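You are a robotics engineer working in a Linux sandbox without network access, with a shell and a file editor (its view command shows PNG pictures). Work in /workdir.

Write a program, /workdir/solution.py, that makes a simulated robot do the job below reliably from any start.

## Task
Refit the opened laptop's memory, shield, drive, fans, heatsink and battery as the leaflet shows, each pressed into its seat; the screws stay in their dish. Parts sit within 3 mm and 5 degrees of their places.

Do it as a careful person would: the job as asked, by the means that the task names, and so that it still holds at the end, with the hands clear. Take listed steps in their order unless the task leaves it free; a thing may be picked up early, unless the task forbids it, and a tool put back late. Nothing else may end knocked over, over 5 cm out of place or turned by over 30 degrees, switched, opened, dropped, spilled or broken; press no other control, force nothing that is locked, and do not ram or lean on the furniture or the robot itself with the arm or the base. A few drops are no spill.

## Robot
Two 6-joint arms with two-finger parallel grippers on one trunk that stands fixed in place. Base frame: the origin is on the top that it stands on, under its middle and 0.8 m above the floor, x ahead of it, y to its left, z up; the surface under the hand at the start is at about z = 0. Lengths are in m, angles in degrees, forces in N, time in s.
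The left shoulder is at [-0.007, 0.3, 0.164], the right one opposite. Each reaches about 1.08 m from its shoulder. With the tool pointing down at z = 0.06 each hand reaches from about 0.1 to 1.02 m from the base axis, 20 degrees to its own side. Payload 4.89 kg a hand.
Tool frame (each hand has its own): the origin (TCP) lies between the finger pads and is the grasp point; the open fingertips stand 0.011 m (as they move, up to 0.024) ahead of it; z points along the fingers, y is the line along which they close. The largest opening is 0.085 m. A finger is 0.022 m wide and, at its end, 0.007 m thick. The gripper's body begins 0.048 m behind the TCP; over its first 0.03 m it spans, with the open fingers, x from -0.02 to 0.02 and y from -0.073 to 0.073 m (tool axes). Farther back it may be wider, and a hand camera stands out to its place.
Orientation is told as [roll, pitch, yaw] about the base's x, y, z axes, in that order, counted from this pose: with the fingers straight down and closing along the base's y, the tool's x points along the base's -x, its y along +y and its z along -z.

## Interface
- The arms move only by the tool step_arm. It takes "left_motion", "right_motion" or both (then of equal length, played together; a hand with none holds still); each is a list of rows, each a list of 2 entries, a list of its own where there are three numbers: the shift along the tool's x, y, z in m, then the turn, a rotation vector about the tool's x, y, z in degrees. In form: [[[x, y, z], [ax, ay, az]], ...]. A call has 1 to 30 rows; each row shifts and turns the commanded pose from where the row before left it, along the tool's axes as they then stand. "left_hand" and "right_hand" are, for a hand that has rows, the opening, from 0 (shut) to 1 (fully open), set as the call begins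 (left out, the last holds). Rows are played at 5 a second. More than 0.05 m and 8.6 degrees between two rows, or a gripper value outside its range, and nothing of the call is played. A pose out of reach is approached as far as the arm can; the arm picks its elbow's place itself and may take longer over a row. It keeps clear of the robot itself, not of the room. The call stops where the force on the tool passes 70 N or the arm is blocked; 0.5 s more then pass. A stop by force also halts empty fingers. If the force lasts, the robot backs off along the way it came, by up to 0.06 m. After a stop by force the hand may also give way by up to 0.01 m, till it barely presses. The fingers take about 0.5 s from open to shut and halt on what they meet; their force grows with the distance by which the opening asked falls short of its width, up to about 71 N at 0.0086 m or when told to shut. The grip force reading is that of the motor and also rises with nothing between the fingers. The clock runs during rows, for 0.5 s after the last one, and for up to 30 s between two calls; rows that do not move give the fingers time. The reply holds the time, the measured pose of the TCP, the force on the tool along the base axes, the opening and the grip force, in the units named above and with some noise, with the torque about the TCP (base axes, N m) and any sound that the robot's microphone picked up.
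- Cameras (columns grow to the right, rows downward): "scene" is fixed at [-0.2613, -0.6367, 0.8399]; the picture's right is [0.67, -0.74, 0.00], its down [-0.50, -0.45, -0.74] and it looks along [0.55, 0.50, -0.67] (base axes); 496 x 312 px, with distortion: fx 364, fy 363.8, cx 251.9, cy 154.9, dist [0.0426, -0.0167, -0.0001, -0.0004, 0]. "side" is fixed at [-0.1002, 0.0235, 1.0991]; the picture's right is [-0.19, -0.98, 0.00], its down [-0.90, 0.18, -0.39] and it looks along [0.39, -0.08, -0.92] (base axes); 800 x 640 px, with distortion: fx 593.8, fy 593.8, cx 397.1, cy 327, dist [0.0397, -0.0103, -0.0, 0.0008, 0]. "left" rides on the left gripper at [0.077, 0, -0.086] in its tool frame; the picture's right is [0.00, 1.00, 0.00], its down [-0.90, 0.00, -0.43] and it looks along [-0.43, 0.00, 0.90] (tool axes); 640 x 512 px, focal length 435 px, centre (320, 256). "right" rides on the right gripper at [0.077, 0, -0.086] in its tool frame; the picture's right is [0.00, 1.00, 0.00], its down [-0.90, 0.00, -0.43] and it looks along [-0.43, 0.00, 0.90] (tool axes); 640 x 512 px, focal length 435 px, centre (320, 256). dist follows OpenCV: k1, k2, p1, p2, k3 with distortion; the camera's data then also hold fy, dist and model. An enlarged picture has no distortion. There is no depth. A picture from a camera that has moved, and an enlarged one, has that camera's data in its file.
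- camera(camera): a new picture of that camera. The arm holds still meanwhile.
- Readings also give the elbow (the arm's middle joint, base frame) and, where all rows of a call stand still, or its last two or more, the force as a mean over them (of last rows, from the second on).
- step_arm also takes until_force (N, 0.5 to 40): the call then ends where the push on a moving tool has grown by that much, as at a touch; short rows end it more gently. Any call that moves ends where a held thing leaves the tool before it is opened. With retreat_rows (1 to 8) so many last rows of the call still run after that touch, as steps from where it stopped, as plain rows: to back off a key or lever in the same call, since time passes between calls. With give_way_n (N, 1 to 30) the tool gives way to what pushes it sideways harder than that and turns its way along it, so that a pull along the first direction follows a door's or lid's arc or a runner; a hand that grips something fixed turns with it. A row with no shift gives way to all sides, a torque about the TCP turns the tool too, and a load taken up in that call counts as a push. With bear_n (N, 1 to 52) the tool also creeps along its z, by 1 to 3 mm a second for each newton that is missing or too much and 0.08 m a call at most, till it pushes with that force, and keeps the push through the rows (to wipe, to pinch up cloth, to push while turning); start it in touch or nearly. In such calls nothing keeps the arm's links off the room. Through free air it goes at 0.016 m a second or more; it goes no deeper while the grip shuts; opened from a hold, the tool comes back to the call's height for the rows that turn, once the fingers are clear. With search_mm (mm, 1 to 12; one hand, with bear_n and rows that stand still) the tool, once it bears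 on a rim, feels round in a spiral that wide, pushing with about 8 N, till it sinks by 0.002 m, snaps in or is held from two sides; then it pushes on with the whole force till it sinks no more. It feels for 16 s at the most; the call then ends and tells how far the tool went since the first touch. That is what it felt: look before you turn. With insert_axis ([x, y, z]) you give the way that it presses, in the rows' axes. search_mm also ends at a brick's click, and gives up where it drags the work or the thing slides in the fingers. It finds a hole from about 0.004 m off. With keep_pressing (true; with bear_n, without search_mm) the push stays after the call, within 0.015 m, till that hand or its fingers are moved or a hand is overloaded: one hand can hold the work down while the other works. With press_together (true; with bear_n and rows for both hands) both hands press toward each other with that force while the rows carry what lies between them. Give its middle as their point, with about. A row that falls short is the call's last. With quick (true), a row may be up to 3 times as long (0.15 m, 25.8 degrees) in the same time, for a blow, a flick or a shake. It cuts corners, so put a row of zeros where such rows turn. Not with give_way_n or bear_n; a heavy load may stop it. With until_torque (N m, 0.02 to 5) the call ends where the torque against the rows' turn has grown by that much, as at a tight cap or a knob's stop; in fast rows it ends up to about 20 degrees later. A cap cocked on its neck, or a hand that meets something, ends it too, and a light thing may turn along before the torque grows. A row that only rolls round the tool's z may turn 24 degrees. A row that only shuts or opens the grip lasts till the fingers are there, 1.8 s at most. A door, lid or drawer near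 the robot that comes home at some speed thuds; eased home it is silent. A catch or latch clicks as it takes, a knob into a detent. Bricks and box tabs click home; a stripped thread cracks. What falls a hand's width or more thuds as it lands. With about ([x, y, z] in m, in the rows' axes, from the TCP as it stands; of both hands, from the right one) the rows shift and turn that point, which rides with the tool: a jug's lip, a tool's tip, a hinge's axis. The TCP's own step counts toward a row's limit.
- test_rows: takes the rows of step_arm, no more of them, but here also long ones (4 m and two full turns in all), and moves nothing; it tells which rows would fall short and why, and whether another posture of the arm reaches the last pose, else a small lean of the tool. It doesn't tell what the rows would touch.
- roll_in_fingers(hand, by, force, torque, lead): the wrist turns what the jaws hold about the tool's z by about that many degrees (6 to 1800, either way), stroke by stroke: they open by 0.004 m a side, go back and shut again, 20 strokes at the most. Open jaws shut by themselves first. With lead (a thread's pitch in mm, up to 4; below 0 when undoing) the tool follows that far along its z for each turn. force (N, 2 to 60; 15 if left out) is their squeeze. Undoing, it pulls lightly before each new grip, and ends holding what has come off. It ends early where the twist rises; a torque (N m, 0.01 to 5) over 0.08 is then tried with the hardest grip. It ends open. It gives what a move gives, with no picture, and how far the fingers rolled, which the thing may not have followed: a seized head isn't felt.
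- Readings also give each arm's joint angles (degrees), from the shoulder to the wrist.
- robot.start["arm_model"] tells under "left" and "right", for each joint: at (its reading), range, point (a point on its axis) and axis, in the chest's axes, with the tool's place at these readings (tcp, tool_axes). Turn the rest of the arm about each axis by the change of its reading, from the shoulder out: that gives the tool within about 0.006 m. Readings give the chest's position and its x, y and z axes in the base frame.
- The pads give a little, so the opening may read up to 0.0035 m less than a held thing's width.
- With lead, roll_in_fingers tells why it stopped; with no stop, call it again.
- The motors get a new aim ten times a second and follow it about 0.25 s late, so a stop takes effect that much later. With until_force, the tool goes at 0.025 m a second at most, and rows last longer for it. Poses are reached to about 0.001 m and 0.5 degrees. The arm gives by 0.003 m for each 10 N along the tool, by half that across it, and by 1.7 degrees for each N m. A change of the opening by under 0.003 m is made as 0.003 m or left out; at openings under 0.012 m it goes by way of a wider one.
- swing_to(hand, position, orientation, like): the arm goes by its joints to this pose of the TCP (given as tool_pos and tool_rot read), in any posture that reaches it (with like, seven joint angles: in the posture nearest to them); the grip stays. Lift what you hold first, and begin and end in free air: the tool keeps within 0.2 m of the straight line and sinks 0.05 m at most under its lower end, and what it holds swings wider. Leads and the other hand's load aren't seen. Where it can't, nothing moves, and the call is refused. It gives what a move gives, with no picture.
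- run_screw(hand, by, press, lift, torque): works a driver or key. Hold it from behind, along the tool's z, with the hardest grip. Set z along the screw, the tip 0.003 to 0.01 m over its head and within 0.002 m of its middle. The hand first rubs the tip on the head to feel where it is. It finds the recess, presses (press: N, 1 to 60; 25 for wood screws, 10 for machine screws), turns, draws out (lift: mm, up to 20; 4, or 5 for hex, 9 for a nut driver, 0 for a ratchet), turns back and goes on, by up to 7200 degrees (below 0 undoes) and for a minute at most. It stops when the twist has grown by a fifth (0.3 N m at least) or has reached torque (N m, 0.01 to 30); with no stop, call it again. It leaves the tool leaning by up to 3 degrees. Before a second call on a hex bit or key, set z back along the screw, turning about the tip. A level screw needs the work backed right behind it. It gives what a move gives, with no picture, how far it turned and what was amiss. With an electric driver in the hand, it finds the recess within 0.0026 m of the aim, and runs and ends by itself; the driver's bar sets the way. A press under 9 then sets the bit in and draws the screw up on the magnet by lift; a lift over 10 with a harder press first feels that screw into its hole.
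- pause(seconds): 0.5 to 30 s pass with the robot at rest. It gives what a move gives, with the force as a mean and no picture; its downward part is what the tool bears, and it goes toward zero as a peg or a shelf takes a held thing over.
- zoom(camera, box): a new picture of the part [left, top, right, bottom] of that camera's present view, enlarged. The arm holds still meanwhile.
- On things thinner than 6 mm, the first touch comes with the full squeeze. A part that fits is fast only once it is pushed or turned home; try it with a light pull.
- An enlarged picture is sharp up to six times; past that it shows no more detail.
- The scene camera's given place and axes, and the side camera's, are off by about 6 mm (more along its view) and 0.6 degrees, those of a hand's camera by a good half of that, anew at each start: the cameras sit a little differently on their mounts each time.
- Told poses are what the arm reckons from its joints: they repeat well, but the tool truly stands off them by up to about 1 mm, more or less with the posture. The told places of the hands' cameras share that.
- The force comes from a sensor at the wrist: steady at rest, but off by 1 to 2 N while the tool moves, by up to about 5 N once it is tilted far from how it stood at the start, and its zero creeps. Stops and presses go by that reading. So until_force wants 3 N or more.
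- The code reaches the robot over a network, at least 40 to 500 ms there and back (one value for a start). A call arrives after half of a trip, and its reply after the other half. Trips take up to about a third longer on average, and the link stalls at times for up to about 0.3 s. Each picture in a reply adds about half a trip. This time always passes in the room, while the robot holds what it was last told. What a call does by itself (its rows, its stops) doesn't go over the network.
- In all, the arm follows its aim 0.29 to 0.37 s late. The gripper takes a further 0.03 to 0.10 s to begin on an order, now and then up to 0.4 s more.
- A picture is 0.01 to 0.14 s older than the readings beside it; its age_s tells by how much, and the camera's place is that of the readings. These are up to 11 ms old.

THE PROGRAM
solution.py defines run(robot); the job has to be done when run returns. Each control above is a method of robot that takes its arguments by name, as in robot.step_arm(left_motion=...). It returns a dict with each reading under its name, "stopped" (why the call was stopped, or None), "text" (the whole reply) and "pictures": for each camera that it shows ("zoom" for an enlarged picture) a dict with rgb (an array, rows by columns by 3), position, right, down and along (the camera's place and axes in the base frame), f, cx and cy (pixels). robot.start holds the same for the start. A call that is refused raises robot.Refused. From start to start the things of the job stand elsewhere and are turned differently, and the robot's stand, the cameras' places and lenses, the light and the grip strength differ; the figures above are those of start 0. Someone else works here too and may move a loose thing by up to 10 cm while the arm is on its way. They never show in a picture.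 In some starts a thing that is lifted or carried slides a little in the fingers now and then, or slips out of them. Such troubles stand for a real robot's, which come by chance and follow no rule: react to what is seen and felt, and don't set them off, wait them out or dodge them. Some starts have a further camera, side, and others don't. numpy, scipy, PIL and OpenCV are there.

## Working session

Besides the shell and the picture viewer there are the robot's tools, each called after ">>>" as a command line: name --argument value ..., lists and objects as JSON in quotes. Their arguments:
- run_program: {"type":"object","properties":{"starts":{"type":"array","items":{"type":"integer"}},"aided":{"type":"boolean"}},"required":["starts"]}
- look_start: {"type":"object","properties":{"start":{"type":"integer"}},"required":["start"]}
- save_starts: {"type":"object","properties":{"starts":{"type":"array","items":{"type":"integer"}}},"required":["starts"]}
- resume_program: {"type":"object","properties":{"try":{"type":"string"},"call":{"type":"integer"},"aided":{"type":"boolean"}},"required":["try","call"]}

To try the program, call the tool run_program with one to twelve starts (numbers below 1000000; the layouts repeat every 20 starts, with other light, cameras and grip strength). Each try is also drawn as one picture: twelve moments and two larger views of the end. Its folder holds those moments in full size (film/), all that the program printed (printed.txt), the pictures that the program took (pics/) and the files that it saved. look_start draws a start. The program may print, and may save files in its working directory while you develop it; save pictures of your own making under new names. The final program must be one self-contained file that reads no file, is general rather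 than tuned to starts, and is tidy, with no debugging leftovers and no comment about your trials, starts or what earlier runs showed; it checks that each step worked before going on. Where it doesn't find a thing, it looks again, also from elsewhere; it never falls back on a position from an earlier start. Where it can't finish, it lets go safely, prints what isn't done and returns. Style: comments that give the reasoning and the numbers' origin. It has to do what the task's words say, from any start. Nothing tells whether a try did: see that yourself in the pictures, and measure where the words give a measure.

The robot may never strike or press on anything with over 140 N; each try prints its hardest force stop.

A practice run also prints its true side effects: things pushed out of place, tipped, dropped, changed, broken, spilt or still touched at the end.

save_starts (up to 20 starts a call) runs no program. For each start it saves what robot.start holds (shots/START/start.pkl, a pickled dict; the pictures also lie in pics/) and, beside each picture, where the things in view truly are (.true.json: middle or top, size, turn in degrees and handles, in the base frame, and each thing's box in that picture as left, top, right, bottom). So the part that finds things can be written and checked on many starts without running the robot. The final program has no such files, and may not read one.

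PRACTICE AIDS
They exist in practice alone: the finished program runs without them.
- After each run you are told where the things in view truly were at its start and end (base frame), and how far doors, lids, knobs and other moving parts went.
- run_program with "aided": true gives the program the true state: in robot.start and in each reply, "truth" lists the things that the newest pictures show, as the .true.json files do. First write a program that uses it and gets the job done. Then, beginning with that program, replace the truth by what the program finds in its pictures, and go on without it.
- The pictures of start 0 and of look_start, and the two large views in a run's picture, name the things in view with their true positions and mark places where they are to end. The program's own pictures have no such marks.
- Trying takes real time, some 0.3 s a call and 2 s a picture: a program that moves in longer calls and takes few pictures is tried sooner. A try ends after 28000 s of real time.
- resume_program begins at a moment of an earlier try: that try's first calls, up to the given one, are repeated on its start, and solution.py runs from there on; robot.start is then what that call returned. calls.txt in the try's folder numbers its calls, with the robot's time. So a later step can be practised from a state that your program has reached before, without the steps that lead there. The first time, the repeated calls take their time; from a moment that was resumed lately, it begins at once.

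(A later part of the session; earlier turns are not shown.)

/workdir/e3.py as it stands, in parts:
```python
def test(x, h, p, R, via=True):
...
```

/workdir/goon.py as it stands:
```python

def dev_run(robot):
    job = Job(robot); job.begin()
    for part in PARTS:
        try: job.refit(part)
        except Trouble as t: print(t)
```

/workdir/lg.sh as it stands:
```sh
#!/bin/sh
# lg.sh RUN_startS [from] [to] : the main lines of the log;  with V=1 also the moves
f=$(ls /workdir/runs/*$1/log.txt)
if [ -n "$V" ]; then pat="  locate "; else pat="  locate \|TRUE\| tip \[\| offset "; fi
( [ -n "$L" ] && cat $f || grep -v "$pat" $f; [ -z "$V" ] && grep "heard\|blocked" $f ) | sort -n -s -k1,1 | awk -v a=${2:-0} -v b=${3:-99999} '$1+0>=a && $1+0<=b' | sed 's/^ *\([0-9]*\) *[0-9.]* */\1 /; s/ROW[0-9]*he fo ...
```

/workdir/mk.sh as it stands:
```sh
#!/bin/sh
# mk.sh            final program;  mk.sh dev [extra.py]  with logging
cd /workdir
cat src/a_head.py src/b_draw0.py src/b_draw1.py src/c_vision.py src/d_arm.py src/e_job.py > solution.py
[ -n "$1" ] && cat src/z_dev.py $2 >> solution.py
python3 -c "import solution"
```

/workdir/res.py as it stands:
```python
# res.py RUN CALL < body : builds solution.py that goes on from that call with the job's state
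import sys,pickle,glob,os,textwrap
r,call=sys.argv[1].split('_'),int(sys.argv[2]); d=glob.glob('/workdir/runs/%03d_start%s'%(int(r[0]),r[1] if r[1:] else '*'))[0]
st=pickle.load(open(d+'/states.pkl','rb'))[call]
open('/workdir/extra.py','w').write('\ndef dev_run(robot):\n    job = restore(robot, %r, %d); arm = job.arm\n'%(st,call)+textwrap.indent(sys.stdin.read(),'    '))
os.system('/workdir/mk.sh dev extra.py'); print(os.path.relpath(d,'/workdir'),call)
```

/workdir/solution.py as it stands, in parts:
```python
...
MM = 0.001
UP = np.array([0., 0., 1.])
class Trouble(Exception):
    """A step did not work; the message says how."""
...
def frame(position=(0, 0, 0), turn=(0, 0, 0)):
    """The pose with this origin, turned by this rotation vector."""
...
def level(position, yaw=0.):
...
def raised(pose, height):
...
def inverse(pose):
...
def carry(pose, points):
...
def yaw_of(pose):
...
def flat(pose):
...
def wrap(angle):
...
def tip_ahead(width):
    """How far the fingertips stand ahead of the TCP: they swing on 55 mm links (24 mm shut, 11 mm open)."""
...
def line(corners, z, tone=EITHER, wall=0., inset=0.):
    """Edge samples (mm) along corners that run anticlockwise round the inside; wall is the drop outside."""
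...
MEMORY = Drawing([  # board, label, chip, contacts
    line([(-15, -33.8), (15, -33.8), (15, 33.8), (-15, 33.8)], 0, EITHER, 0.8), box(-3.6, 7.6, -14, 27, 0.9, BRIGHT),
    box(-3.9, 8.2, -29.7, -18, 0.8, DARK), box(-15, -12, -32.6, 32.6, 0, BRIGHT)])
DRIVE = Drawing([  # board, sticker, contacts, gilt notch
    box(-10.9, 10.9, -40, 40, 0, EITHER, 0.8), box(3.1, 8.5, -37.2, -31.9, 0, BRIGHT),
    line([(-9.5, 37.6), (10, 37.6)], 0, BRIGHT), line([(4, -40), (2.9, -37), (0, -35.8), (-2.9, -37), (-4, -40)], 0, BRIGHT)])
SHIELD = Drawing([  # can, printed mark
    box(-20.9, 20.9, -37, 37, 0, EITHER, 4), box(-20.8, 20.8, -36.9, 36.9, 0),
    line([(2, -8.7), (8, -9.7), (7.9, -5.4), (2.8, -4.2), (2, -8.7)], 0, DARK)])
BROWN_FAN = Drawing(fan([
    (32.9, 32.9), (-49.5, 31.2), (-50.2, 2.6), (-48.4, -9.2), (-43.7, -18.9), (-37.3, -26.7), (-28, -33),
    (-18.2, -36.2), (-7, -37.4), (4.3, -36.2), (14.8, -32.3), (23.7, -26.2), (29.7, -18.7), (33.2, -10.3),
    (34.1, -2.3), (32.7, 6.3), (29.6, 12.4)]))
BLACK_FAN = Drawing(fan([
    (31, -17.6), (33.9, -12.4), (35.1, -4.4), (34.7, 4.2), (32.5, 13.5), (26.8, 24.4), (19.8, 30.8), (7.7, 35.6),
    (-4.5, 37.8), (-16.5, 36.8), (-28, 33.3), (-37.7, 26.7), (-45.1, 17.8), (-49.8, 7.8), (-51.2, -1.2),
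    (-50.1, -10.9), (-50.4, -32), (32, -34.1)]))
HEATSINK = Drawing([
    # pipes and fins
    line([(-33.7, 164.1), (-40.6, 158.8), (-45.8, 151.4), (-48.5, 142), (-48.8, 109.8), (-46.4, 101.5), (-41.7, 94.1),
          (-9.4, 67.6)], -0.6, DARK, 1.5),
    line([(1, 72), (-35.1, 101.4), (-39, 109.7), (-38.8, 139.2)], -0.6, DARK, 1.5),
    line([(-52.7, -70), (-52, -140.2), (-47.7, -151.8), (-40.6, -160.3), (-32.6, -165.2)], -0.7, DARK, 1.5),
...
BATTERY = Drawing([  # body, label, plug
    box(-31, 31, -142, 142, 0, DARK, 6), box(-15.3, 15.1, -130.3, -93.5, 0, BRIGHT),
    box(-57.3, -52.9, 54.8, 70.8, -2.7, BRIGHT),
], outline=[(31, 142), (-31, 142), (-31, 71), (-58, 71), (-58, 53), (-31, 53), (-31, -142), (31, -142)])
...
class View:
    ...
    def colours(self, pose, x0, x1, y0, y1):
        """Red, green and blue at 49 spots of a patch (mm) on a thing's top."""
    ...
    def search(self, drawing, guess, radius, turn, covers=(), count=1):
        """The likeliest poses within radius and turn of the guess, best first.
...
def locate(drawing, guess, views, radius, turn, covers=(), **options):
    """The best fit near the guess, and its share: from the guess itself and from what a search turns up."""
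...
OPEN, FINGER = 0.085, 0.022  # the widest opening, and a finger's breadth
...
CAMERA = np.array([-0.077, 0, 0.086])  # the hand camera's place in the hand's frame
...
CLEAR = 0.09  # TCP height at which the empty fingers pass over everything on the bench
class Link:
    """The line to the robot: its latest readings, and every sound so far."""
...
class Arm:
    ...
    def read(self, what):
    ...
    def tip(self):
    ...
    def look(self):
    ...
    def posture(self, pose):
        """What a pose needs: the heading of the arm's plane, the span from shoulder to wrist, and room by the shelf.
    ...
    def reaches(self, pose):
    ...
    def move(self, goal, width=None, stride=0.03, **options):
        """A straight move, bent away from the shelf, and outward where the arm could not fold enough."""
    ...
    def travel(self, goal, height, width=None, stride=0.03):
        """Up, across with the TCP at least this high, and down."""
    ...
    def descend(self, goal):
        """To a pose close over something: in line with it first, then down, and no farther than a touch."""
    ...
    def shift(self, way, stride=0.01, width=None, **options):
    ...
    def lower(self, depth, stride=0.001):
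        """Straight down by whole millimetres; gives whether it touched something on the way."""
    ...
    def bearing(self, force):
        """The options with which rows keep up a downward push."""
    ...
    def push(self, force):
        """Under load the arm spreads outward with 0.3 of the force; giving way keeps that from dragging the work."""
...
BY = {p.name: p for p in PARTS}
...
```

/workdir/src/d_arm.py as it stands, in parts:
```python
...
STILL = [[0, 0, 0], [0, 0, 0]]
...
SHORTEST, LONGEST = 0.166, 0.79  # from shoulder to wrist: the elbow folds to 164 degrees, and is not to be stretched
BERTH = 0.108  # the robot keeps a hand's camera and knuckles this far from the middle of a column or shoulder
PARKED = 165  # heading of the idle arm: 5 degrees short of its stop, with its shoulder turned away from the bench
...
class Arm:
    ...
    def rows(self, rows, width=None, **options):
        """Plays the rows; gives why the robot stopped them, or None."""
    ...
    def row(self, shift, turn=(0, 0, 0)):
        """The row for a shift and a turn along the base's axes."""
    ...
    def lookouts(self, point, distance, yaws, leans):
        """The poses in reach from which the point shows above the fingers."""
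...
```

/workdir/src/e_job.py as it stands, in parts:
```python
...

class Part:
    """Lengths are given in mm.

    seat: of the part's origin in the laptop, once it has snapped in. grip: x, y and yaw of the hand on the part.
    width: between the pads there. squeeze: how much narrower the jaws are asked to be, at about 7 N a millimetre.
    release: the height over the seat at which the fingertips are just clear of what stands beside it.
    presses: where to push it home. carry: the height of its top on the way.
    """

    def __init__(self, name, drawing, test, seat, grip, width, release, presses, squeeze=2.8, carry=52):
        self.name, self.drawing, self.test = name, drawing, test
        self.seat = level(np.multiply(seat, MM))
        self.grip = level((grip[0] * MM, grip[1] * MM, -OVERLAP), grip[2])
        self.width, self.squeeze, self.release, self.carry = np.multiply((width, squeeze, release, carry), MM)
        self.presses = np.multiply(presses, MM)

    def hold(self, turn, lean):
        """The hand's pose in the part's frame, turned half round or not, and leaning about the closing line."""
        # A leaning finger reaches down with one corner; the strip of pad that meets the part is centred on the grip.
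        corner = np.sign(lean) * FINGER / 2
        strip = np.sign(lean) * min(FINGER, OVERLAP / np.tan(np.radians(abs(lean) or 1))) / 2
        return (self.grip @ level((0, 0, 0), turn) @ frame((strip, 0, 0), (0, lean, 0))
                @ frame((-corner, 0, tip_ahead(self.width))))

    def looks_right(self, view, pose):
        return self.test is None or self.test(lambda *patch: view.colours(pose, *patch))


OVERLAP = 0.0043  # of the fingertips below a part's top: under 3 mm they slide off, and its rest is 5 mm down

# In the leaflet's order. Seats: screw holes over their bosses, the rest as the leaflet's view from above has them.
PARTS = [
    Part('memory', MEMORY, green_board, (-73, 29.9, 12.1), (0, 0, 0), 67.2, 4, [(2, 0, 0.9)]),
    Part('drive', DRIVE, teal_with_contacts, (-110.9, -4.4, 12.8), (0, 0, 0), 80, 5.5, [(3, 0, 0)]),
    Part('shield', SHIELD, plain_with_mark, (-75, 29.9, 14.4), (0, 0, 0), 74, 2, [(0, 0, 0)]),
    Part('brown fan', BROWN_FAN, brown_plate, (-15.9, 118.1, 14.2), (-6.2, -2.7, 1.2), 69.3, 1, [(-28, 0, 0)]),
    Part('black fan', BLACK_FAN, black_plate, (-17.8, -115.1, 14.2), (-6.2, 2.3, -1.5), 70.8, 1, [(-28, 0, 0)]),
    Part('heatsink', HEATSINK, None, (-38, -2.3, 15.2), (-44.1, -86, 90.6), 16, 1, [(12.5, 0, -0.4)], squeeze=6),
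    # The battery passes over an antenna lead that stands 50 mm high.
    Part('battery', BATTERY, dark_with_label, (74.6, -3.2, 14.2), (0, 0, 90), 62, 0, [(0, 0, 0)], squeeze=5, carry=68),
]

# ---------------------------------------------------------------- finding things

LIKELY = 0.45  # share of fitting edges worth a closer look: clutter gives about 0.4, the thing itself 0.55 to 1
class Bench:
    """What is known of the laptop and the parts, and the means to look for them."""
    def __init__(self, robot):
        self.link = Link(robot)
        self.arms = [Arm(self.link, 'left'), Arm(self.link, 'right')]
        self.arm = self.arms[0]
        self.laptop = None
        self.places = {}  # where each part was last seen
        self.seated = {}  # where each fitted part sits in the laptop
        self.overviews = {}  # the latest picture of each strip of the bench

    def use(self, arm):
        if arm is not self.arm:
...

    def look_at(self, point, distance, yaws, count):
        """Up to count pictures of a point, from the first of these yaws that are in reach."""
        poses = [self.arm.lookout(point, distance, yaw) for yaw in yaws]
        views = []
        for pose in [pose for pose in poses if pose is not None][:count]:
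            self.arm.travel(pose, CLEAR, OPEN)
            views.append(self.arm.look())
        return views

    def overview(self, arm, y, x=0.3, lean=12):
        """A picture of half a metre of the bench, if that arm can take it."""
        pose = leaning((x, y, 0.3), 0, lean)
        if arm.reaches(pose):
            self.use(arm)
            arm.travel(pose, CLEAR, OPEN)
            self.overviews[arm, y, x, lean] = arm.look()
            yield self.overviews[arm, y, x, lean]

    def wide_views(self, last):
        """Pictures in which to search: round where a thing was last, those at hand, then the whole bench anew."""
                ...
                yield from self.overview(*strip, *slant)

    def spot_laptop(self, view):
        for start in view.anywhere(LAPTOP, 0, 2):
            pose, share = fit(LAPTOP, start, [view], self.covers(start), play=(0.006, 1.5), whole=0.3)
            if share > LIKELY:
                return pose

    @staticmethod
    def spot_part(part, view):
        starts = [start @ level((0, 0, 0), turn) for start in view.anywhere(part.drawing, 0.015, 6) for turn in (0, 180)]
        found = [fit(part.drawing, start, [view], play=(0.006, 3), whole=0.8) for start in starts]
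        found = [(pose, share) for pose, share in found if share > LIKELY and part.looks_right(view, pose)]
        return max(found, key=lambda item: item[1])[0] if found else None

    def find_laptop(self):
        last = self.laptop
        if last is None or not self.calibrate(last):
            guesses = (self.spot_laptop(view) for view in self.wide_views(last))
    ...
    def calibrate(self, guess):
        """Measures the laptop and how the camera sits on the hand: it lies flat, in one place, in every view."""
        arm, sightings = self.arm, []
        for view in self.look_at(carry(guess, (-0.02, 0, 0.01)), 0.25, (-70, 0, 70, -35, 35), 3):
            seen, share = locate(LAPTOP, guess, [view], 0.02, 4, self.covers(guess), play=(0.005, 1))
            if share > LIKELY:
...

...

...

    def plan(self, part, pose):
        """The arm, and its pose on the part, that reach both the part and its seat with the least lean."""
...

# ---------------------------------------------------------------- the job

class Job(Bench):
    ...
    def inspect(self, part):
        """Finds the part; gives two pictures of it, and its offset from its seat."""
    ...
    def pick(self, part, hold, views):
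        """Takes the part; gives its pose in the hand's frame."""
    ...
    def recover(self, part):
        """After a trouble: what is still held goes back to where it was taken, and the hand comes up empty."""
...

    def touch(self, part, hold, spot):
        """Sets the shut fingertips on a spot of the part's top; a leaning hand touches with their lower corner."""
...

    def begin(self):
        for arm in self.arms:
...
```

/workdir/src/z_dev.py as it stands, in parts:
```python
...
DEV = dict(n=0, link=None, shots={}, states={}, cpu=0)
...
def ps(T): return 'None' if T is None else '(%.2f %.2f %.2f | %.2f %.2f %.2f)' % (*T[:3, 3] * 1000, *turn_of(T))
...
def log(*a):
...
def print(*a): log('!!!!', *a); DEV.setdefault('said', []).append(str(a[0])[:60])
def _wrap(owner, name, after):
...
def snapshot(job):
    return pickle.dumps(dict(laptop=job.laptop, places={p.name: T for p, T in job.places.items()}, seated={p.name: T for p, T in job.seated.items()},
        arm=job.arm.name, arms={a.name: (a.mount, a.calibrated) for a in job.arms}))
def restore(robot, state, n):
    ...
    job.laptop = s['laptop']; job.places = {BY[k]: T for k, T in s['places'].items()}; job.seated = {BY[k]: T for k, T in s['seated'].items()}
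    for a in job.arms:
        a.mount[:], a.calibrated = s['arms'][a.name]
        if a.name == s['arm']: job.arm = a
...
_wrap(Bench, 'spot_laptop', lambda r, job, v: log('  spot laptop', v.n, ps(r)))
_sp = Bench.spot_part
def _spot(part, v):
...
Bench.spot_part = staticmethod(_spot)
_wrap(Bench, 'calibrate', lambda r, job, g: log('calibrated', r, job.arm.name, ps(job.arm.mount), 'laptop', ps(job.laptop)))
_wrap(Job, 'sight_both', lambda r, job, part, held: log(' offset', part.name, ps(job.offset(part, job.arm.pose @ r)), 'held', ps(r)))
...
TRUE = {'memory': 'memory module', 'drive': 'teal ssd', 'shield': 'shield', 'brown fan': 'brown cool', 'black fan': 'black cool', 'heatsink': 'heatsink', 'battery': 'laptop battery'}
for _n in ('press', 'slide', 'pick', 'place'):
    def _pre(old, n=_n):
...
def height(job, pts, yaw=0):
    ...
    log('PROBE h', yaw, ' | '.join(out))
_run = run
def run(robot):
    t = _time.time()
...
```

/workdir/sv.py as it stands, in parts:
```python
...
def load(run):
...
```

```bash
cd /workdir && python3 - <<'E'
f='src/e_job.py'; s=open(f).read()
def sub(a,b):
    global s
    assert s.count(a)==1,(s.count(a),a); s=s.replace(a,b)
def between(a,b,new):
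    global s
    i=s.index(a); j=s.index(b,i); s=s[:i]+new+s[j:]
between('class Part:','# ---------------------------------------------------------------- finding things','''class Part:
    """Lengths are given in mm.

    seat: x, y, z and yaw of the part in the laptop, once it has snapped in. grip: x, y and yaw of the hand on it.
    width: between the pads there. squeeze: how much narrower the jaws are asked to be, at about 7 N a millimetre.
    release: the height over the seat at which the fingertips are just clear of what stands beside it.
    presses: where to push it home. carry: the height of its top on the way.
    """

    def __init__(self, name, drawing, test, seat, grip, width, release, presses, squeeze=2.8, carry=52):
        self.name, self.drawing, self.test = name, drawing, test
        self.seat = level(np.multiply(seat[:3], MM), seat[3])
        self.grip = level((grip[0] * MM, grip[1] * MM, -OVERLAP), grip[2])
        self.width, self.squeeze, self.release, self.carry = np.multiply((width, squeeze, release, carry), MM)
        self.presses = np.multiply(presses, MM)

    def hold(self, turn, lean):
        """The hand's pose in the part's frame, turned half round or not, and leaning about the closing line."""
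        # A leaning finger reaches down with one corner; the strip of pad that meets the part is centred on the grip.
        strip = np.sign(lean) * min(FINGER, OVERLAP / np.tan(np.radians(abs(lean) or 1))) / 2
        return self.grip @ level((0, 0, 0), turn) @ frame((strip, 0, 0)) @ on_tips(lean, self.width)

    def looks_right(self, view, pose):
        return self.test is None or self.test(lambda *patch: view.colours(pose, *patch))


def on_tips(lean, width):
    """The pose of a leaning hand whose fingertips' lowest edge is at the origin."""
    return frame(turn=(0, lean, 0)) @ frame((-np.sign(lean) * FINGER / 2, 0, tip_ahead(width)))


OVERLAP = 0.0043  # of the fingertips below a part's top: under 3 mm they slide off, and its rest is 5 mm down

# In the leaflet's order. Seats: screw holes over their bosses, the rest as the leaflet's view from above has them.
PARTS = [
    Part('memory', MEMORY, green_board, (-72.9, 29.9, 12.1, 0.2), (0, 0, 0), 67.2, 4, [(2, 0, 0.9)]),
    Part('drive', DRIVE, teal_with_contacts, (-111.1, -4.3, 12.8, 0.2), (0, 0, 0), 80, 5.5, [(3, 0, 0)]),
    Part('shield', SHIELD, plain_with_mark, (-74.9, 29.9, 14.4, 0), (0, 0, 0), 74, 2, [(0, 0, 0)]),
    Part('brown fan', BROWN_FAN, brown_plate, (-16.2, 119.2, 14, 0.9), (-6.2, -2.7, 1.2), 69.3, 1, [(-28, 0, 0)]),
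    Part('black fan', BLACK_FAN, black_plate, (-17.6, -115.5, 14, 0.1), (-6.2, 2.3, -1.5), 70.8, 1, [(-28, 0, 0)]),
    Part('heatsink', HEATSINK, None, (-37.9, -1.7, 14.1, 0.2), (-44.1, -86, 90.6), 16, 2.1,
         [(18, 163, 0.3), (18, -161, 0.3), (12.5, 5, 0.2)], squeeze=6),
    # The battery passes over an antenna lead that stands 50 mm high.
    Part('battery', BATTERY, dark_with_label, (74.6, -3.2, 14.2, 0), (0, 0, -90), 62, 0, [(0, 0, 0)], squeeze=5, carry=68),
]


''')
sub('''        self.overviews = {}  # the latest picture of each strip of the bench
''','''        self.overviews = {}  # the latest picture of each strip of the bench
        self.searched = set()  # which part was sought in which picture
''')
between('    def look_at(','    def overview(','''    def look_from(self, pose):
        self.arm.travel(pose, CLEAR, OPEN)
        return self.arm.look()

    def close_views(self, point, distance):
        """Two pictures of a point, if possible from ways 20 degrees apart, which tells its height to 0.3 mm."""
        poses = self.arm.lookouts(point, distance, (-25, 25, 0, -55, 55), (4, 12, -4, 20, -12, 28, -20, -28))
        if not poses:
            return []
        eyes = [carry(pose, CAMERA) for pose in poses]
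        apart = np.minimum(np.linalg.norm(eyes - eyes[0], axis=1), distance * np.radians(20))
        return [self.look_from(poses[0]), self.look_from(poses[apart.argmax()])]

''')
sub('''            arm.travel(pose, CLEAR, OPEN)
            self.overviews[arm, y, x, lean] = arm.look()
''','''            self.overviews[arm, y, x, lean] = self.look_from(pose)
''')
sub('''    @staticmethod
    def spot_part(part, view):
''','''    def spot_part(self, part, view):
        if (part, view) in self.searched:
            return None
        self.searched.add((part, view))
''')
sub('''        for view in self.look_at(carry(guess, (-0.02, 0, 0.01)), 0.25, (-70, 0, 70, -35, 35), 3):
''','''        poses = [pose for yaw in (-70, 0, 70, -35, 35) for pose in
                 arm.lookouts(carry(guess, (-0.02, 0, 0.01)), 0.25, [yaw], (12, 20, 28, 4, -4, -12, -20))[:1]]
        for view in map(self.look_from, poses[:3]):
''')
between('    def plan(','# ---------------------------------------------------------------- the job','''    def plan(self, hold, poses, width):
        """The arm, and its hold(turn, lean), that reach a part at all these poses with the least lean; or no hold."""
        options = []
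        for arm, turn in itertools.product(self.arms, (0, 180)):
            for lean in sorted(range(-28, 29, 2), key=abs):
                hands = [flat(pose) @ hold(turn, lean) for pose in poses]
                if all(arm.reaches(raised(hand, height), width) for hand in hands for height in (0, 0.035, 0.07)):
                    # With the camera on the robot's side of the hand it stays clear of the leaflet.
                    behind = sum(max(0, abs(yaw_of(hand)) - 100) for hand in hands)
                    cost = abs(lean) + 6 * (arm is not self.arm) + 0.2 * behind + 5 * (turn != 0)
                    options.append((cost, arm, hold(turn, lean)))
                    break
        return min(options, key=lambda option: option[0])[1:] if options else (self.arm, None)

    def plan_carry(self, part, pose):
        return self.plan(part.hold, [pose, self.laptop @ part.seat], part.width + 0.005)

    def employ(self, arm):
        self.use(arm)
        if not arm.calibrated:
            self.find_laptop()

    def confirm(self, part, guess):
        """Close pictures of the place, and the part's pose in them, or None."""
        self.employ(self.plan_carry(part, guess)[0])
        views = self.close_views(guess[:3, 3], max(0.19, 1.6 * part.drawing.size))
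        if views:
            pose, share = locate(part.drawing, guess, views, 0.015, 8, play=(0.006, 3))
            if share > LIKELY and any(part.looks_right(view, pose) for view in views):
                return views, pose
        return views, None

    def find(self, part):
        """Two close pictures of the part; its pose is then in places."""
        last = self.places.get(part)
        for guess in itertools.chain([last], (self.spot_part(part, view) for view in self.wide_views(last))):
            for _ in range(2):
                if guess is None:
                    break
                views, pose = self.confirm(part, guess)
                if pose is not None:
                    self.places[part] = pose
                    return views
                guess = self.spot_part(part, views[0]) if views else None  # it may lie just beside
        raise Trouble(f'the {part.name} is nowhere to be seen')


''')
between('    def touch(','    def begin(','''    def height(self):
        """Of the shut fingertips' lowest edge."""
        return self.arm.tip[2] - FINGER / 2 * abs(self.arm.pose[2, 0])

    def touch(self, part, spot):
        """Sets the shut fingertips on a spot of the part's top."""
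        place = level(carry(self.places[part], spot), yaw_of(self.places[part]))
        arm, hold = self.plan(lambda turn, lean: level((0, 0, 0), turn) @ on_tips(lean, 0), [place], 0)
        if hold is None:
            raise Trouble(f'neither hand reaches the {part.name}')
        self.use(arm)
        arm.travel(raised(place @ hold, 0.02), CLEAR, 0)
        arm.descend(raised(place @ hold, 0.005))
        if not arm.lower(0.01):
            raise Trouble(f'the {part.name} is not under the fingers')

    def slide(self, part):
        """Draws the part to its seat under the fingertips, whose rubber holds better than what it lies on."""
        self.touch(part, part.presses[0])
        arm = self.arm
        goal = flat(self.laptop @ part.seat) @ inverse(flat(self.places[part])) @ arm.pose
        goal[2, 3] = arm.pose[2, 3]
        arm.move(goal, stride=0.003, **arm.bearing(4))
        arm.shift(UP * 0.03, 0.005)

    def snapped(self):
        """Whether all parts laid in so far are fast: each snap fastens one of them, and each pop frees one."""
        return self.link.sounds.count('snap') - self.link.sounds.count('pop') > len(self.seated)

    def press(self, part, spot):
        """Push fits take up to 45 N; the lesser pushes spare those that need less."""
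        self.touch(part, spot)
        forces = [2]
        for force in (10, 25, 50):
            if not self.snapped():
                self.arm.push(force)
                forces.append(force)
        # Eased off by steps: an arm that springs back all at once drags the part out of its seat again.
        for force in forces[-2::-1]:
            self.arm.push(force)
        self.arm.shift(UP * 0.03, 0.005)

    def refit(self, part):
        """Looks, does what the part's place calls for, and looks again, until it has snapped into its seat."""
        tried = []
        for _ in range(14):
            try:
                views, offset = self.inspect(part)
                gap, skew = np.linalg.norm(offset[:2, 3]), abs(yaw_of(offset))
                if self.snapped() and gap < 0.003 and skew < 5:
                    self.seated[part] = part.seat @ offset
                    return
                if gap < 0.0018 and skew < 3 and tried[-1:] != ['press']:
                    tried.append('press')
                    for spot in part.presses:
                        if not self.snapped():
                            self.press(part, spot)
                elif gap < 0.01 and part.name in ('memory', 'drive', 'shield', 'battery'):
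                    tried.append('slide')
                    self.slide(part)
                else:
                    tried.append('carry')
                    arm, hold = self.plan_carry(part, self.places[part])
                    if hold is None:
                        raise Trouble(f'neither hand reaches both the {part.name} and its seat')
                    if arm is self.arm:
                        self.place(part, self.pick(part, hold, views))
            except Trouble as trouble:
                print(f'{part.name}: {trouble}')
                self.recover(part)
        raise Trouble(f'the {part.name} is not seated')

''')
open(f,'w').write(s)
f='src/z_dev.py'; s=open(f).read()
between('_sp = Bench.spot_part','_wrap(Bench, \'calibrate\'','''_wrap(Bench, 'spot_part', lambda r, job, part, v: log('  spot', part.name, v.n, ps(r)))
_wrap(Arm, 'push', lambda r, arm, f: DEV.setdefault('pushes', []).append('%d:%.2f%s' % (f, DEV['job'].height() * 1000, '' if DEV.get('ns', 0) == len(arm.link.sounds) else str(arm.link.sounds[DEV.get('ns', 0):]))) or DEV.update(ns=len(arm.link.sounds)))
_wrap(Job, 'touch', lambda r, job, part, spot: DEV.update(pushes=['t:%.2f%s' % (job.height() * 1000, job.link.sounds[DEV.get('ns', 0):] or '')], ns=len(job.link.sounds)))
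_wrap(Job, 'press', lambda r, job, part, spot: log('PRESSED', part.name, np.multiply(spot, 1000), job.arm.name, job.arm.read('tool_rot')[1], *DEV['pushes'], job.link.sounds[DEV['ns']:] or ''))
''')
sub("for _n in ('press', 'slide', 'pick', 'place'):","for _n in ('slide', 'pick', 'place'):")
sub("arm=job.arm.name, arms=","sounds=list(job.link.sounds), arm=job.arm.name, arms=")
sub("    for a in job.arms:\n        a.mount[:]","    job.link.sounds += s.get('sounds', ['snap'] * len(job.seated)); DEV['ns'] = len(job.link.sounds)\n    for a in job.arms:\n        a.mount[:]")
open(f,'w').write(s)
E
./mk.sh dev goon.py && python3 - <<'E'
import pickle,time,numpy as np, solution as S
from solution import level,MM,PARTS
class R: start=pickle.load(open('shots/2/start.pkl','rb'))
S.log=lambda *a: None
job=S.Job(R)
mat={'memory':(228,90,0),'drive':(203,25,90),'shield':(170,120,0),'brown fan':(203,320,0),'black fan':(203,220,0),'heatsink':(342,181,0)}
for name,lap,dm,bat in (('A',(299,-299),(0,0),(487,-430,0)),('A6',(299,-299),None,(535,-434,185)),('A16',(299,-299),None,(540,-448,209)),('B',(350,50),(47,360),(538,-80,0)),('C',(299,301),(-6,613),(487,170,0))):
    job.laptop=level((lap[0]*MM,lap[1]*MM,0)); job.arm=job.arms[0]
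    for p in PARTS:
        if p.name!='battery' and dm is None: continue
        x,y,yaw=bat if p.name=='battery' else np.add(mat[p.name],(*dm,0))
        t=time.time(); P=level((x*MM,y*MM,0.006 if p.name=='battery' else 0.017),yaw); arm,h=job.plan_carry(p,P); job.arm=arm
        d=lambda h: None if h is None else S.Rotation.from_matrix(h[:3,:3]).as_euler('xyz',degrees=True)[:0:-1].round()
        n=[len(arm.lookouts(Q[:3,3],max(0.19,1.6*p.drawing.size),(-25,25,0,-55,55),(4,12,-4,20,-12,28,-20,-28))) for Q in (P,job.laptop@p.seat)]
        out=[]
        for spot in p.presses:
            pl=level(S.carry(job.laptop@p.seat,spot)); a,hh=job.plan(lambda turn,lean: level((0,0,0),turn)@S.on_tips(lean,0),[pl],0); out.append((a.name,d(hh)))
        print(name,p.name,arm.name,d(h),n,out,'%.1fs'%(time.time()-t))
E
```

```text
A memory left [0. 0.] [39, 38] [('left', array([0., 0.]))] 0.1s
A drive left [0. 0.] [40, 24] [('left', array([0., 0.]))] 0.1s
A shield left [0. 0.] [39, 38] [('left', array([0., 0.]))] 0.1s
A brown fan right [1. 0.] [22, 38] [('right', array([0., 0.]))] 0.0s
A black fan right [-2. 10.] [40, 25] [('left', array([0., 0.]))] 0.1s
A heatsink left [91.  0.] [28, 30] [('left', array([0., 0.])), ('right', array([ 0., 10.])), ('left', array([0., 0.]))] 0.1s
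A battery right [-90.   0.] [35, 38] [('right', array([0., 0.]))] 0.0s
A6 battery right [-90.   0.] [30, 38] [('right', array([0., 0.]))] 0.1s
A16 battery right [-90.   0.] [29, 38] [('right', array([0., 0.]))] 0.1s
B memory left [ 0. 10.] [24, 40] [('left', array([0., 0.]))] 0.1s
B drive right [0. 0.] [25, 40] [('right', array([0., 0.]))] 0.0s
B shield left [ 0. 24.] [16, 40] [('left', array([0., 0.]))] 0.1s
B brown fan left [1. 0.] [39, 39] [('left', array([0., 0.]))] 0.0s
B black fan left [-2.  8.] [32, 40] [('left', array([0., 0.]))] 0.0s
B heatsink left [91.  0.] [21, 32] [('left', array([0., 0.])), ('left', array([0., 0.])), ('left', array([0., 0.]))] 0.0s
B battery left [-90.   0.] [15, 29] [('left', array([0., 0.]))] 0.0s
C memory left [ 0. 22.] [39, 17] [('right', array([0., 0.]))] 0.1s
C drive left None [34, 14] [('right', array([0., 0.]))] 0.1s
C shield left [ 0. 24.] [39, 16] [('right', array([0., 0.]))] 0.1s
C brown fan left [ 1. 10.] [40, 26] [('right', array([0., 0.]))] 0.1s
C black fan left [-2.  0.] [40, 38] [('left', array([0., 0.]))] 0.0s
C heatsink left [91. -2.] [33, 30] [('left', array([ 0., 10.])), ('left', array([0., 0.])), ('left', array([0., 6.]))] 0.1s
C battery left [-90.   0.] [28, 38] [('left', array([0., 0.]))] 0.0s
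```

```bash
cd /workdir && python3 - <<'E'
import pickle,time,numpy as np, solution as S
from solution import level,MM,PARTS,carry,CAMERA
class R: start=pickle.load(open('shots/2/start.pkl','rb'))
S.log=lambda *a: None
job=S.Job(R); arm=job.arms[0]; p=PARTS[1]; job.laptop=level((0.299,0.301,0))
def cl(pose,width):
    hand = carry(pose, [CAMERA, (0, 0.03 + width / 2, 0.05), (0, -0.03 - width / 2, 0.05)]); base=arm.base
    body = np.linspace([base, base], [base * [1, 1, 0], carry(level(base, arm.posture(pose)[0]-90), (0.138, 0, 0))], 8)
    return (np.linalg.norm(hand[:,None]-body.reshape(-1,3),axis=2).min(1)*1000).round()
for turn in (0,180):
  for lean in range(12,40,4):
    lean*=1 if turn==0 else -1
    for nm,P in (('pick',level((.196,.638,.017),90)),('seat',job.laptop@p.seat)):
        H=P@p.hold(turn,lean); print(turn,lean,nm,[('%.0f'%(1000*arm.posture(S.raised(H,h))[1]),cl(S.raised(H,h),0.085)) for h in (0,0.035,0.07)],'%.0f'%S.wrap(S.yaw_of(H)-arm.posture(H)[0]))
E
```

```text
0 12 pick [('211', array([168., 239., 257.])), ('233', array([164., 237., 248.])), ('258', array([167., 232., 243.]))] 0
0 12 seat [('138', array([ 77., 149., 171.])), ('169', array([ 66., 148., 155.])), ('201', array([ 72., 138., 146.]))] -3
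0 16 pick [('227', array([172., 241., 259.])), ('248', array([169., 239., 249.])), ('271', array([173., 233., 244.]))] 0
0 16 seat [('151', array([ 80., 151., 173.])), ('180', array([ 72., 150., 157.])), ('211', array([ 79., 141., 148.]))] -3
0 20 pick [('243', array([178., 243., 262.])), ('263', array([176., 241., 252.])), ('285', array([181., 236., 247.]))] 0
0 20 seat [('164', array([ 85., 153., 176.])), ('191', array([ 79., 153., 160.])), ('221', array([ 87., 144., 151.]))] -3
0 24 pick [('259', array([185., 247., 265.])), ('278', array([184., 245., 255.])), ('299', array([189., 239., 250.]))] 0
0 24 seat [('177', array([ 92., 156., 180.])), ('203', array([ 87., 157., 164.])), ('231', array([ 96., 147., 155.]))] -3
0 28 pick [('275', array([193., 250., 268.])), ('292', array([192., 248., 259.])), ('313', array([197., 243., 253.]))] 0
0 28 seat [('191', array([ 99., 160., 183.])), ('215', array([ 96., 160., 168.])), ('242', array([104., 151., 159.]))] -2
0 32 pick [('291', array([201., 253., 272.])), ('307', array([200., 252., 262.])), ('326', array([206., 247., 257.]))] 0
0 32 seat [('205', array([107., 163., 187.])), ('227', array([104., 163., 172.])), ('252', array([113., 155., 162.]))] -2
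0 36 pick [('306', array([209., 257., 276.])), ('321', array([209., 256., 266.])), ('340', array([214., 250., 261.]))] 0
0 36 seat [('219', array([115., 167., 191.])), ('239', array([113., 167., 176.])), ('262', array([122., 159., 166.]))] -2
180 -12 pick [('211', array([322., 257., 239.])), ('233', array([316., 248., 237.])), ('258', array([314., 243., 232.]))] -180
180 -12 seat [('138', array([227., 171., 149.])), ('169', array([218., 155., 148.])), ('201', array([215., 146., 138.]))] 177
180 -16 pick [('227', array([326., 259., 241.])), ('248', array([320., 249., 239.])), ('271', array([317., 244., 233.]))] -180
180 -16 seat [('151', array([233., 173., 151.])), ('180', array([223., 157., 150.])), ('211', array([219., 148., 141.]))] 177
180 -20 pick [('243', array([331., 262., 243.])), ('263', array([324., 252., 241.])), ('285', array([321., 247., 236.]))] -180
180 -20 seat [('164', array([239., 176., 153.])), ('191', array([228., 160., 153.])), ('221', array([223., 151., 144.]))] 177
180 -24 pick [('259', array([336., 265., 247.])), ('278', array([328., 255., 245.])), ('299', array([325., 250., 239.]))] -180
180 -24 seat [('177', array([245., 180., 156.])), ('203', array([234., 164., 157.])), ('231', array([228., 155., 147.]))] 177
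180 -28 pick [('275', array([341., 268., 250.])), ('292', array([333., 259., 248.])), ('313', array([328., 253., 243.]))] -180
180 -28 seat [('191', array([251., 183., 160.])), ('215', array([239., 168., 160.])), ('242', array([233., 159., 151.]))] 178
180 -32 pick [('291', array([346., 272., 253.])), ('307', array([337., 262., 252.])), ('326', array([332., 257., 247.]))] -180
180 -32 seat [('205', array([257., 187., 163.])), ('227', array([245., 172., 163.])), ('252', array([237., 162., 155.]))] 178
180 -36 pick [('306', array([351., 276., 257.])), ('321', array([341., 266., 256.])), ('340', array([336., 261., 250.]))] -180
180 -36 seat [('219', array([263., 191., 167.])), ('239', array([250., 176., 167.])), ('262', array([241., 166., 159.]))] 178
```

```bash
cd /workdir && cat > rk.py <<'E'
import pickle,re,numpy as np, solution as S
from solution import inverse,carry,CAMERA,UP,level
from scipy.optimize import least_squares
out=pickle.load(open('runs/050_start2/reach.pkl','rb'))
class R: start=pickle.load(open('shots/2/start.pkl','rb'))
arm=S.Arm(S.Link(R),'left'); oth=S.Arm(S.Link(R),'right')
D=[]
for n,(poses,t) in enumerate(out[:70]):
    m=re.search(r'\(row (\d+): ([^;]*);',t); i=int(m.group(1))-1
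    if i==0 or 'body' not in m.group(2): continue
    Q=(poses[i]+poses[i-1])/2; D.append((Q,arm.posture(Q)[0],arm.posture(Q)[1]>0.16))
def dist(x,Q,h):
    hand=carry(Q,[(x[0],0,x[1]),(0,x[2],x[3]),(0,-x[2],x[3])]); b=arm.base
    body=np.linspace([b,b],[b*[1,1,0],carry(level(b,h-90),(x[4],0,0))],30).reshape(-1,3)
    return np.linalg.norm(hand[:,None]-body,axis=2).min()
x0=np.array([-.077,.086,.0725,.05,.138,.095])
def res(x): return np.r_[[(dist(x,Q,h)-x[5]) if on else min(0,dist(x,Q,h)-x[5]) for Q,h,on in D],(x-x0)*0.1]*1000
print(res(x0)[:-6].round()); x=least_squares(res,x0,x_scale=.01,diff_step=1e-2).x; print((x*1000).round(1)); print(res(x)[:-6].round())
E
python3 rk.py
```

```text
[  0.   0.   0.   0.   0.   0.   0.   0.   0.   0.   0.   0. -10. -11.   0.   0.   2.  -4.   0.   0.   0.   0.   1.   0.   0.   0.   2.  -4.   0.   0.   0.  -3.  -8.
  -4. -10. -16. -14. -12. -11.  -4.   5.  -4.  -6.  -8.   0.  -4.  -1.  -1.   3.  -9.  -8.  -3.  -1.]
[-82.4  87.1 106.6  13.8 158.4  84.9]
[ 0.  0.  0.  0.  0.  0.  0.  0.  0.  0.  0.  0. -4. -6.  0.  0.  7.  1.  0.  0.  0.  0. -3.  0.  0.  0.  9. -0.  0.  0.  0. -0. -1.  1. -3. -7. -7. -6. -4.  4.  9.  1.
  1. -1.  0. -0.  1.  2.  7. -2. -1.  0.  1.]
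```

```bash
cd /workdir && sed -i 's/^BERTH = 0.108 /BERTH = 0.1 /' src/d_arm.py && sed -i 's/range(-28, 29, 2)/range(-32, 33, 2)/' src/e_job.py && python3 res.py 35_12 281 <<'E'
job.refit(BY['heatsink'])
job.refit(BY['battery'])
E
sed -i 's/for _ in range(14):/for _ in range(5):/' solution.py
```

```text
runs/035_start12 281
```

>>> resume_program --try "runs/035_start12" --call 281 --aided true

```text
start 12: the program ran to its end; ended at 874 s after 187 calls; force stops 0; side effects: none; picture: runs/052_start12/film.png
truly, at the start (base frame, m): memory module middle [0.281, 0.48, 0.016], turned -89.0 degrees; memory shield middle [0.216, 0.479, 0.013], turned -89.0 degrees; teal ssd middle [0.251, 0.385, 0.016], turned 1.0 degrees; brown cooling fan middle [0.233, 0.677, 0.018], turned -89.0 degrees; black cooling fan middle [0.239, 0.586, 0.018], turned -89.0 degrees; heatsink middle [0.387, 0.543, 0.016], turned -89.0 degrees; laptop battery middle [0.524, -0.08, 0.005], turned -90.0 degrees; keyboard connector latch middle [0.365, 0.036, 0.012], turned to -0.0 degrees (shut 0.0, open 90.0); touchpad connector latch middle [0.364, 0.074, 0.012], turned to -0.0 degrees (shut 0.0, open 90.0); keyboard ribbon cable middle [0.388, 0.036, 0.009], turned to -0.0 degrees (shut 0.0, open 50.0); touchpad ribbon cable middle [0.388, 0.073, 0.009], turned to -0.0 degrees (shut 0.0, open 50.0); backlight ribbon cable middle [0.376, 0.011, 0.01], turned to -0.0 degrees (shut 0.0, open 50.0); sensor ribbon cable middle [0.377, 0.0, 0.01], turned to -0.0 degrees (shut 0.0, open 50.0); opened laptop middle [0.348, 0.05, 0.012], turned -90.0 degrees; usb board connector latch middle [0.364, -0.029, 0.012], turned to -0.0 degrees (shut 0.0, open 90.0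); laptop lid middle [0.349, 0.05, 0.003], turned to -0.0 degrees (shut 0.0, open 135.0)
truly, at the end (base frame, m): memory shield middle [0.275, 0.081, 0.012], turned -90.0 degrees; teal ssd middle [0.239, 0.046, 0.012], turned -90.0 degrees; brown cooling fan middle [0.322, 0.167, 0.011], turned -90.0 degrees; black cooling fan middle [0.325, -0.058, 0.011], turned -91.0 degrees; heatsink middle [0.312, 0.049, 0.015], turned -90.0 degrees; laptop battery middle [0.524, -0.08, 0.005], turned -90.0 degrees; right fan wheel middle [0.333, -0.065, 0.011], turned to 0.2 degrees (shut 0.0, open 360.0); usb board connector latch middle [0.365, -0.029, 0.012], turned to -0.0 degrees (shut 0.0, open 90.0); blue precision screwdriver middle [0.202, 0.063, 0.011], turned 1.0 degrees; sensor connector latch middle [0.366, 0.0, 0.012], turned to -0.0 degrees (shut 0.0, open 90.0); backlight connector latch middle [0.366, 0.011, 0.012], turned to -0.0 degrees (shut 0.0, open 90.0); opened laptop middle [0.349, 0.05, 0.012], turned -90.0 degrees; usb board ribbon cable middle [0.382, -0.03, 0.009], turned to 0.0 degrees (shut 0.0, open 50.0); sensor ribbon cable middle [0.378, 0.0, 0.01], turned to -0.0 degrees (shut 0.0, open 50.0); backlight ribbon cable middle [0.377, 0.011, 0.01], turned to -0.0 degrees (shut 0.0, open 50.0); keyboard connector latch middle [0.365, 0.036, 0.012], turned to -0.0 degrees (shut 0.0, open 90.0)
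truly, parts that move: keyboard connector latch turns from 0 (shut) to 90 (open) degrees: -0 at the start, -0 to -0 on the way, -0 at the end; touchpad connector latch turns from 0 (shut) to 90 (open) degrees: -0 at the start, -0 to -0 on the way, -0 at the end; keyboard ribbon cable turns from 0 (shut) to 50 (open) degrees: -0 at the start, -0 to -0 on the way, -0 at the end; touchpad ribbon cable turns from 0 (shut) to 50 (open) degrees: -0 at the start, -0 to -0 on the way, -0 at the end; backlight ribbon cable turns from 0 (shut) to 50 (open) degrees: -0 at the start, -0 to -0 on the way, -0 at the end; sensor ribbon cable turns from 0 (shut) to 50 (open) degrees: -0 at the start, -0 to -0 on the way, -0 at the end; usb board connector latch turns from 0 (shut) to 90 (open) degrees: -0 at the start, -0 to -0 on the way, -0 at the end; laptop lid turns from 0 (shut) to 135 (open) degrees: -0 at the start, -0 to -0 on the way, -0 at the end
<run_path>.Trouble: the heatsink is not seated

real 647 s; 0 troubles; sssssp 5 seated
```

```bash
cd /workdir; d=$(ls -d runs/* | tail -1); ./lg.sh ${d#runs/} | grep -v "left {" ; grep " offset " $d/log.txt | cut -c1-150
```

```text
 File "solution.py", line 1194, in run
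 globals().get('dev_run', _run)(robot)
 ~~~~~~~~~~~~~~~~~~~~~~~~~~~~~~^^^^^^^
 File "solution.py", line 1204, in dev_run
 job.refit(BY['heatsink'])
 ~~~~~~~~~^^^^^^^^^^^^^^^^
 File "solution.py", line 1092, in new
 r = old(*a, **k); after(r, *a, **k); return r
 File "solution.py", line 1063, in refit
 raise Trouble(f'the {part.name} is not seated')
 <run_path>.Trouble: the heatsink is not seated
 
283 spot heatsink 283 None
285 spot heatsink 285 None
287 spot heatsink 287 (387.71 541.86 18.61 | -0.54 0.51 0.98)
291 INSPECT heatsink left (76.19 492.91 5.57 | -0.77 0.36 0.83)
291 >> pick heatsink
303 >> place heatsink
323 INSPECT heatsink left (0.22 -0.21 2.10 | 0.77 -0.26 -0.19)
334 PRESSED heatsink [ 18. 163. 0.3] left -0.6 t:18.43 10:16.51['pop'] 25:15.41 50:15.12 25:15.30 10:15.38 2:15.91 
350 PRESSED heatsink [ 18. -161. 0.3] left 0.4 t:15.39 10:14.53 25:14.41 50:14.19 25:14.43 10:14.49 2:15.45 
366 PRESSED heatsink [12.5 5. 0.2] left 1.8 t:16.57 10:15.69 25:15.43 50:15.17 25:15.27 10:15.53 2:15.90 
371 INSPECT heatsink left (-0.14 -0.63 1.61 | 0.50 -0.03 -0.44)
371 >> pick heatsink
380 >> place heatsink
400 INSPECT heatsink left (-0.11 -0.44 2.11 | 0.71 -0.24 -0.58)
412 PRESSED heatsink [ 18. 163. 0.3] left -0.6 t:16.99 10:16.51 25:15.23 50:14.80 25:15.00 10:15.32 2:16.21 
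425 PRESSED heatsink [ 18. -161. 0.3] left 0.1 t:15.49 10:14.27 25:13.95 50:13.79 25:14.03 10:14.33 2:15.39 
438 PRESSED heatsink [12.5 5. 0.2] left 1.8 t:16.51 10:16.03 25:15.57 50:15.26 25:15.29 10:15.53 2:16.00 
443 INSPECT heatsink left (0.26 -0.54 1.62 | 0.48 0.03 -0.66)
443 >> pick heatsink
454 >> place heatsink
468 Traceback (most recent call last):
306  571.6  offset heatsink (0.12 0.06 36.58 | 0.27 -0.20 0.06) held (86.77 -45.48 -19.67 | -1.07 -0.36 -90.44)
311  579.2  offset heatsink (-0.14 -0.49 12.49 | -0.11 -0.01 -0.08) held (86.62 -45.60 -19.70 | -1.22 -0.23 -90.59)
315  584.5  offset heatsink (-0.02 0.33 4.99 | -0.26 0.14 -0.08) held (86.54 -45.49 -19.78 | -1.40 -0.15 -90.52)
383  717.2  offset heatsink (0.05 0.13 38.81 | -0.05 0.42 -0.27) held (85.75 -45.58 -21.48 | 0.24 0.40 -90.53)
389  725.9  offset heatsink (0.35 0.36 13.00 | 0.23 0.46 -0.33) held (85.84 -45.56 -21.36 | 0.50 0.73 -90.53)
391  728.7  offset heatsink (0.39 0.13 7.21 | 0.17 0.54 -0.37) held (85.69 -45.49 -21.36 | 0.51 0.87 -90.57)
457  856.5  offset heatsink (-0.95 0.34 39.66 | -0.07 0.60 0.45) held (86.20 -45.38 -21.24 | 0.28 0.48 -90.44)
462  863.9  offset heatsink (0.28 0.05 12.22 | 0.31 0.35 -0.12) held (86.18 -45.73 -21.18 | 0.54 0.66 -90.47)
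464  866.6  offset heatsink (0.53 -0.31 6.90 | 0.27 0.33 -0.14) held (86.15 -45.60 -21.24 | 0.64 0.53 -90.48)
```

```bash
cd /workdir && cat >> src/z_dev.py <<'E'
E
python3 - <<'E'
s=open('/workdir/src/z_dev.py').read()
s=s.replace("_run = run\n",'''def tap(job, part, spot):
    job.touch(part, np.multiply(spot, MM)); h = job.height() * 1000; job.arm.shift(UP * 0.01); log('TAP', spot, '%.2f' % h, job.link.sounds[DEV['ns']:]); return h
def sweep(job, part, start, way, z, yaw=0):
    """start: fingertip middle in the seat's frame"""
    arm = job.arm; S = job.laptop @ part.seat; p = carry(S, np.multiply((*start, 0), MM)); p[2] = z * MM + tip_ahead(0)
    goal = level(p, yaw_of(S) + yaw); arm.travel(raised(goal, 0.012), 0.06, 0); arm.descend(goal); out = []
    for w in [(0, 0)] + way:
        arm.rows([arm.row(np.multiply((*w, 0), MM)), STILL]); t = carry(inverse(S), arm.tip) * 1000
        out.append('%.1f,%.1f z%.1f F%.1f,%.1f,%.1f' % (t[0], t[1], arm.tip[2] * 1000, *arm.read('contact_force')) + str(job.link.sounds[DEV['ns']:] or '')); DEV['ns'] = len(job.link.sounds)
    arm.rows([arm.row(np.multiply((*way[0], 0), -MM))]); arm.shift(UP * 0.015); log('SWEEP', ' | '.join(out))
_run = run
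''')
open('/workdir/src/z_dev.py','w').write(s)
E
python3 res.py 52_12 323 <<'E'
H = BY['heatsink']
tap(job, H, (18, 163, 0.3)); tap(job, H, (18, -161, 0.3))
sweep(job, H, (30, 143), [(0, 1)] * 4, 16.4)
job.inspect(H)
tap(job, H, (18, 163, 0.3)); tap(job, H, (18, -161, 0.3))
job.press(H, H.presses[2])
job.inspect(H)
if not job.snapped():
    job.press(H, H.presses[0]); job.inspect(H)
if not job.snapped():
    job.press(H, H.presses[2]); job.inspect(H)
E
cat > last.sh <<'E'
#!/bin/sh
cd /workdir; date; for d in $(ls -d runs/$(ls runs | tail -1 | cut -c1-3)_*); do echo "== $d"; grep -v "  locate \|TRUE\| tip \[\|  spot${1:+\|$1}" $d/log.txt | sed 's/^ *\([0-9]*\) *[0-9.]* */\1 /; s/  */ /g' | cut -c1-${W:-260}; done
E
chmod +x last.sh
```

```text
runs/052_start12 323
```

>>> resume_program --try "runs/052_start12" --call 323

```text
start 12: the program ran to its end; ended at 783 s after 102 calls; force stops 1, the hardest at 71 N; side effects: none; picture: runs/053_start12/film.png
truly, at the start (base frame, m): memory module middle [0.281, 0.48, 0.016], turned -89.0 degrees; memory shield middle [0.216, 0.479, 0.013], turned -89.0 degrees; teal ssd middle [0.251, 0.385, 0.016], turned 1.0 degrees; brown cooling fan middle [0.233, 0.677, 0.018], turned -89.0 degrees; black cooling fan middle [0.239, 0.586, 0.018], turned -89.0 degrees; heatsink middle [0.387, 0.543, 0.016], turned -89.0 degrees; laptop battery middle [0.524, -0.08, 0.005], turned -90.0 degrees; keyboard connector latch middle [0.365, 0.036, 0.012], turned to -0.0 degrees (shut 0.0, open 90.0); touchpad connector latch middle [0.364, 0.074, 0.012], turned to -0.0 degrees (shut 0.0, open 90.0); keyboard ribbon cable middle [0.388, 0.036, 0.009], turned to -0.0 degrees (shut 0.0, open 50.0);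 touchpad ribbon cable middle [0.388, 0.073, 0.009], turned to -0.0 degrees (shut 0.0, open 50.0); backlight ribbon cable middle [0.376, 0.011, 0.01], turned to -0.0 degrees (shut 0.0, open 50.0); sensor ribbon cable middle [0.377, 0.0, 0.01], turned to -0.0 degrees (shut 0.0, open 50.0); opened laptop middle [0.348, 0.05, 0.012], turned -90.0 degrees; usb board connector latch middle [0.364, -0.029, 0.012], turned to -0.0 degrees (shut 0.0, open 90.0); laptop lid middle [0.349, 0.05, 0.003], turned to -0.0 degrees (shut 0.0, open 135.0)
truly, at the end (base frame, m): memory shield middle [0.274, 0.081, 0.012], turned -90.0 degrees; teal ssd middle [0.239, 0.046, 0.012], turned -90.0 degrees; brown cooling fan middle [0.321, 0.168, 0.011], turned -90.0 degrees; black cooling fan middle [0.324, -0.058, 0.011], turned -90.0 degrees; heatsink middle [0.312, 0.05, 0.012], turned -90.0 degrees; laptop battery middle [0.524, -0.08, 0.005], turned -90.0 degrees; opened laptop middle [0.348, 0.05, 0.012], turned -90.0 degrees; keyboard connector latch middle [0.365, 0.036, 0.012], turned to -0.0 degrees (shut 0.0, open 90.0); backlight connector latch middle [0.365, 0.011, 0.012], turned to -0.0 degrees (shut 0.0, open 90.0); blue precision screwdriver middle [0.202, 0.063, 0.011], turned 1.0 degrees; touchpad connector latch middle [0.364, 0.074, 0.012], turned to -0.0 degrees (shut 0.0, open 90.0); laptop lid middle [0.349, 0.05, 0.003], turned to -0.0 degrees (shut 0.0, open 135.0); sensor connector latch middle [0.365, 0.0, 0.012], turned to -0.0 degrees (shut 0.0, open 90.0); backlight ribbon cable middle [0.376, 0.011, 0.01], turned to -0.0 degrees (shut 0.0, open 50.0); sensor ribbon cable middle [0.377, 0.0, 0.01], turned to -0.0 degrees (shut 0.0, open 50.0); usb board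 connector latch middle [0.364, -0.029, 0.012], turned to -0.0 degrees (shut 0.0, open 90.0)
truly, parts that move: keyboard connector latch turns from 0 (shut) to 90 (open) degrees: -0 at the start, -0 to -0 on the way, -0 at the end; touchpad connector latch turns from 0 (shut) to 90 (open) degrees: -0 at the start, -0 to -0 on the way, -0 at the end; keyboard ribbon cable turns from 0 (shut) to 50 (open) degrees: -0 at the start, -0 to -0 on the way, -0 at the end; touchpad ribbon cable turns from 0 (shut) to 50 (open) degrees: -0 at the start, -0 to -0 on the way, -0 at the end; backlight ribbon cable turns from 0 (shut) to 50 (open) degrees: -0 at the start, -0 to -0 on the way, -0 at the end; sensor ribbon cable turns from 0 (shut) to 50 (open) degrees: -0 at the start, -0 to -0 on the way, -0 at the end; usb board connector latch turns from 0 (shut) to 90 (open) degrees: -0 at the start, -0 to -0 on the way, -0 at the end; laptop lid turns from 0 (shut) to 135 (open) degrees: -0 at the start, -0 to -0 on the way, -0 at the end
real 270 s; 0 troubles; sssssps 5 seated
```

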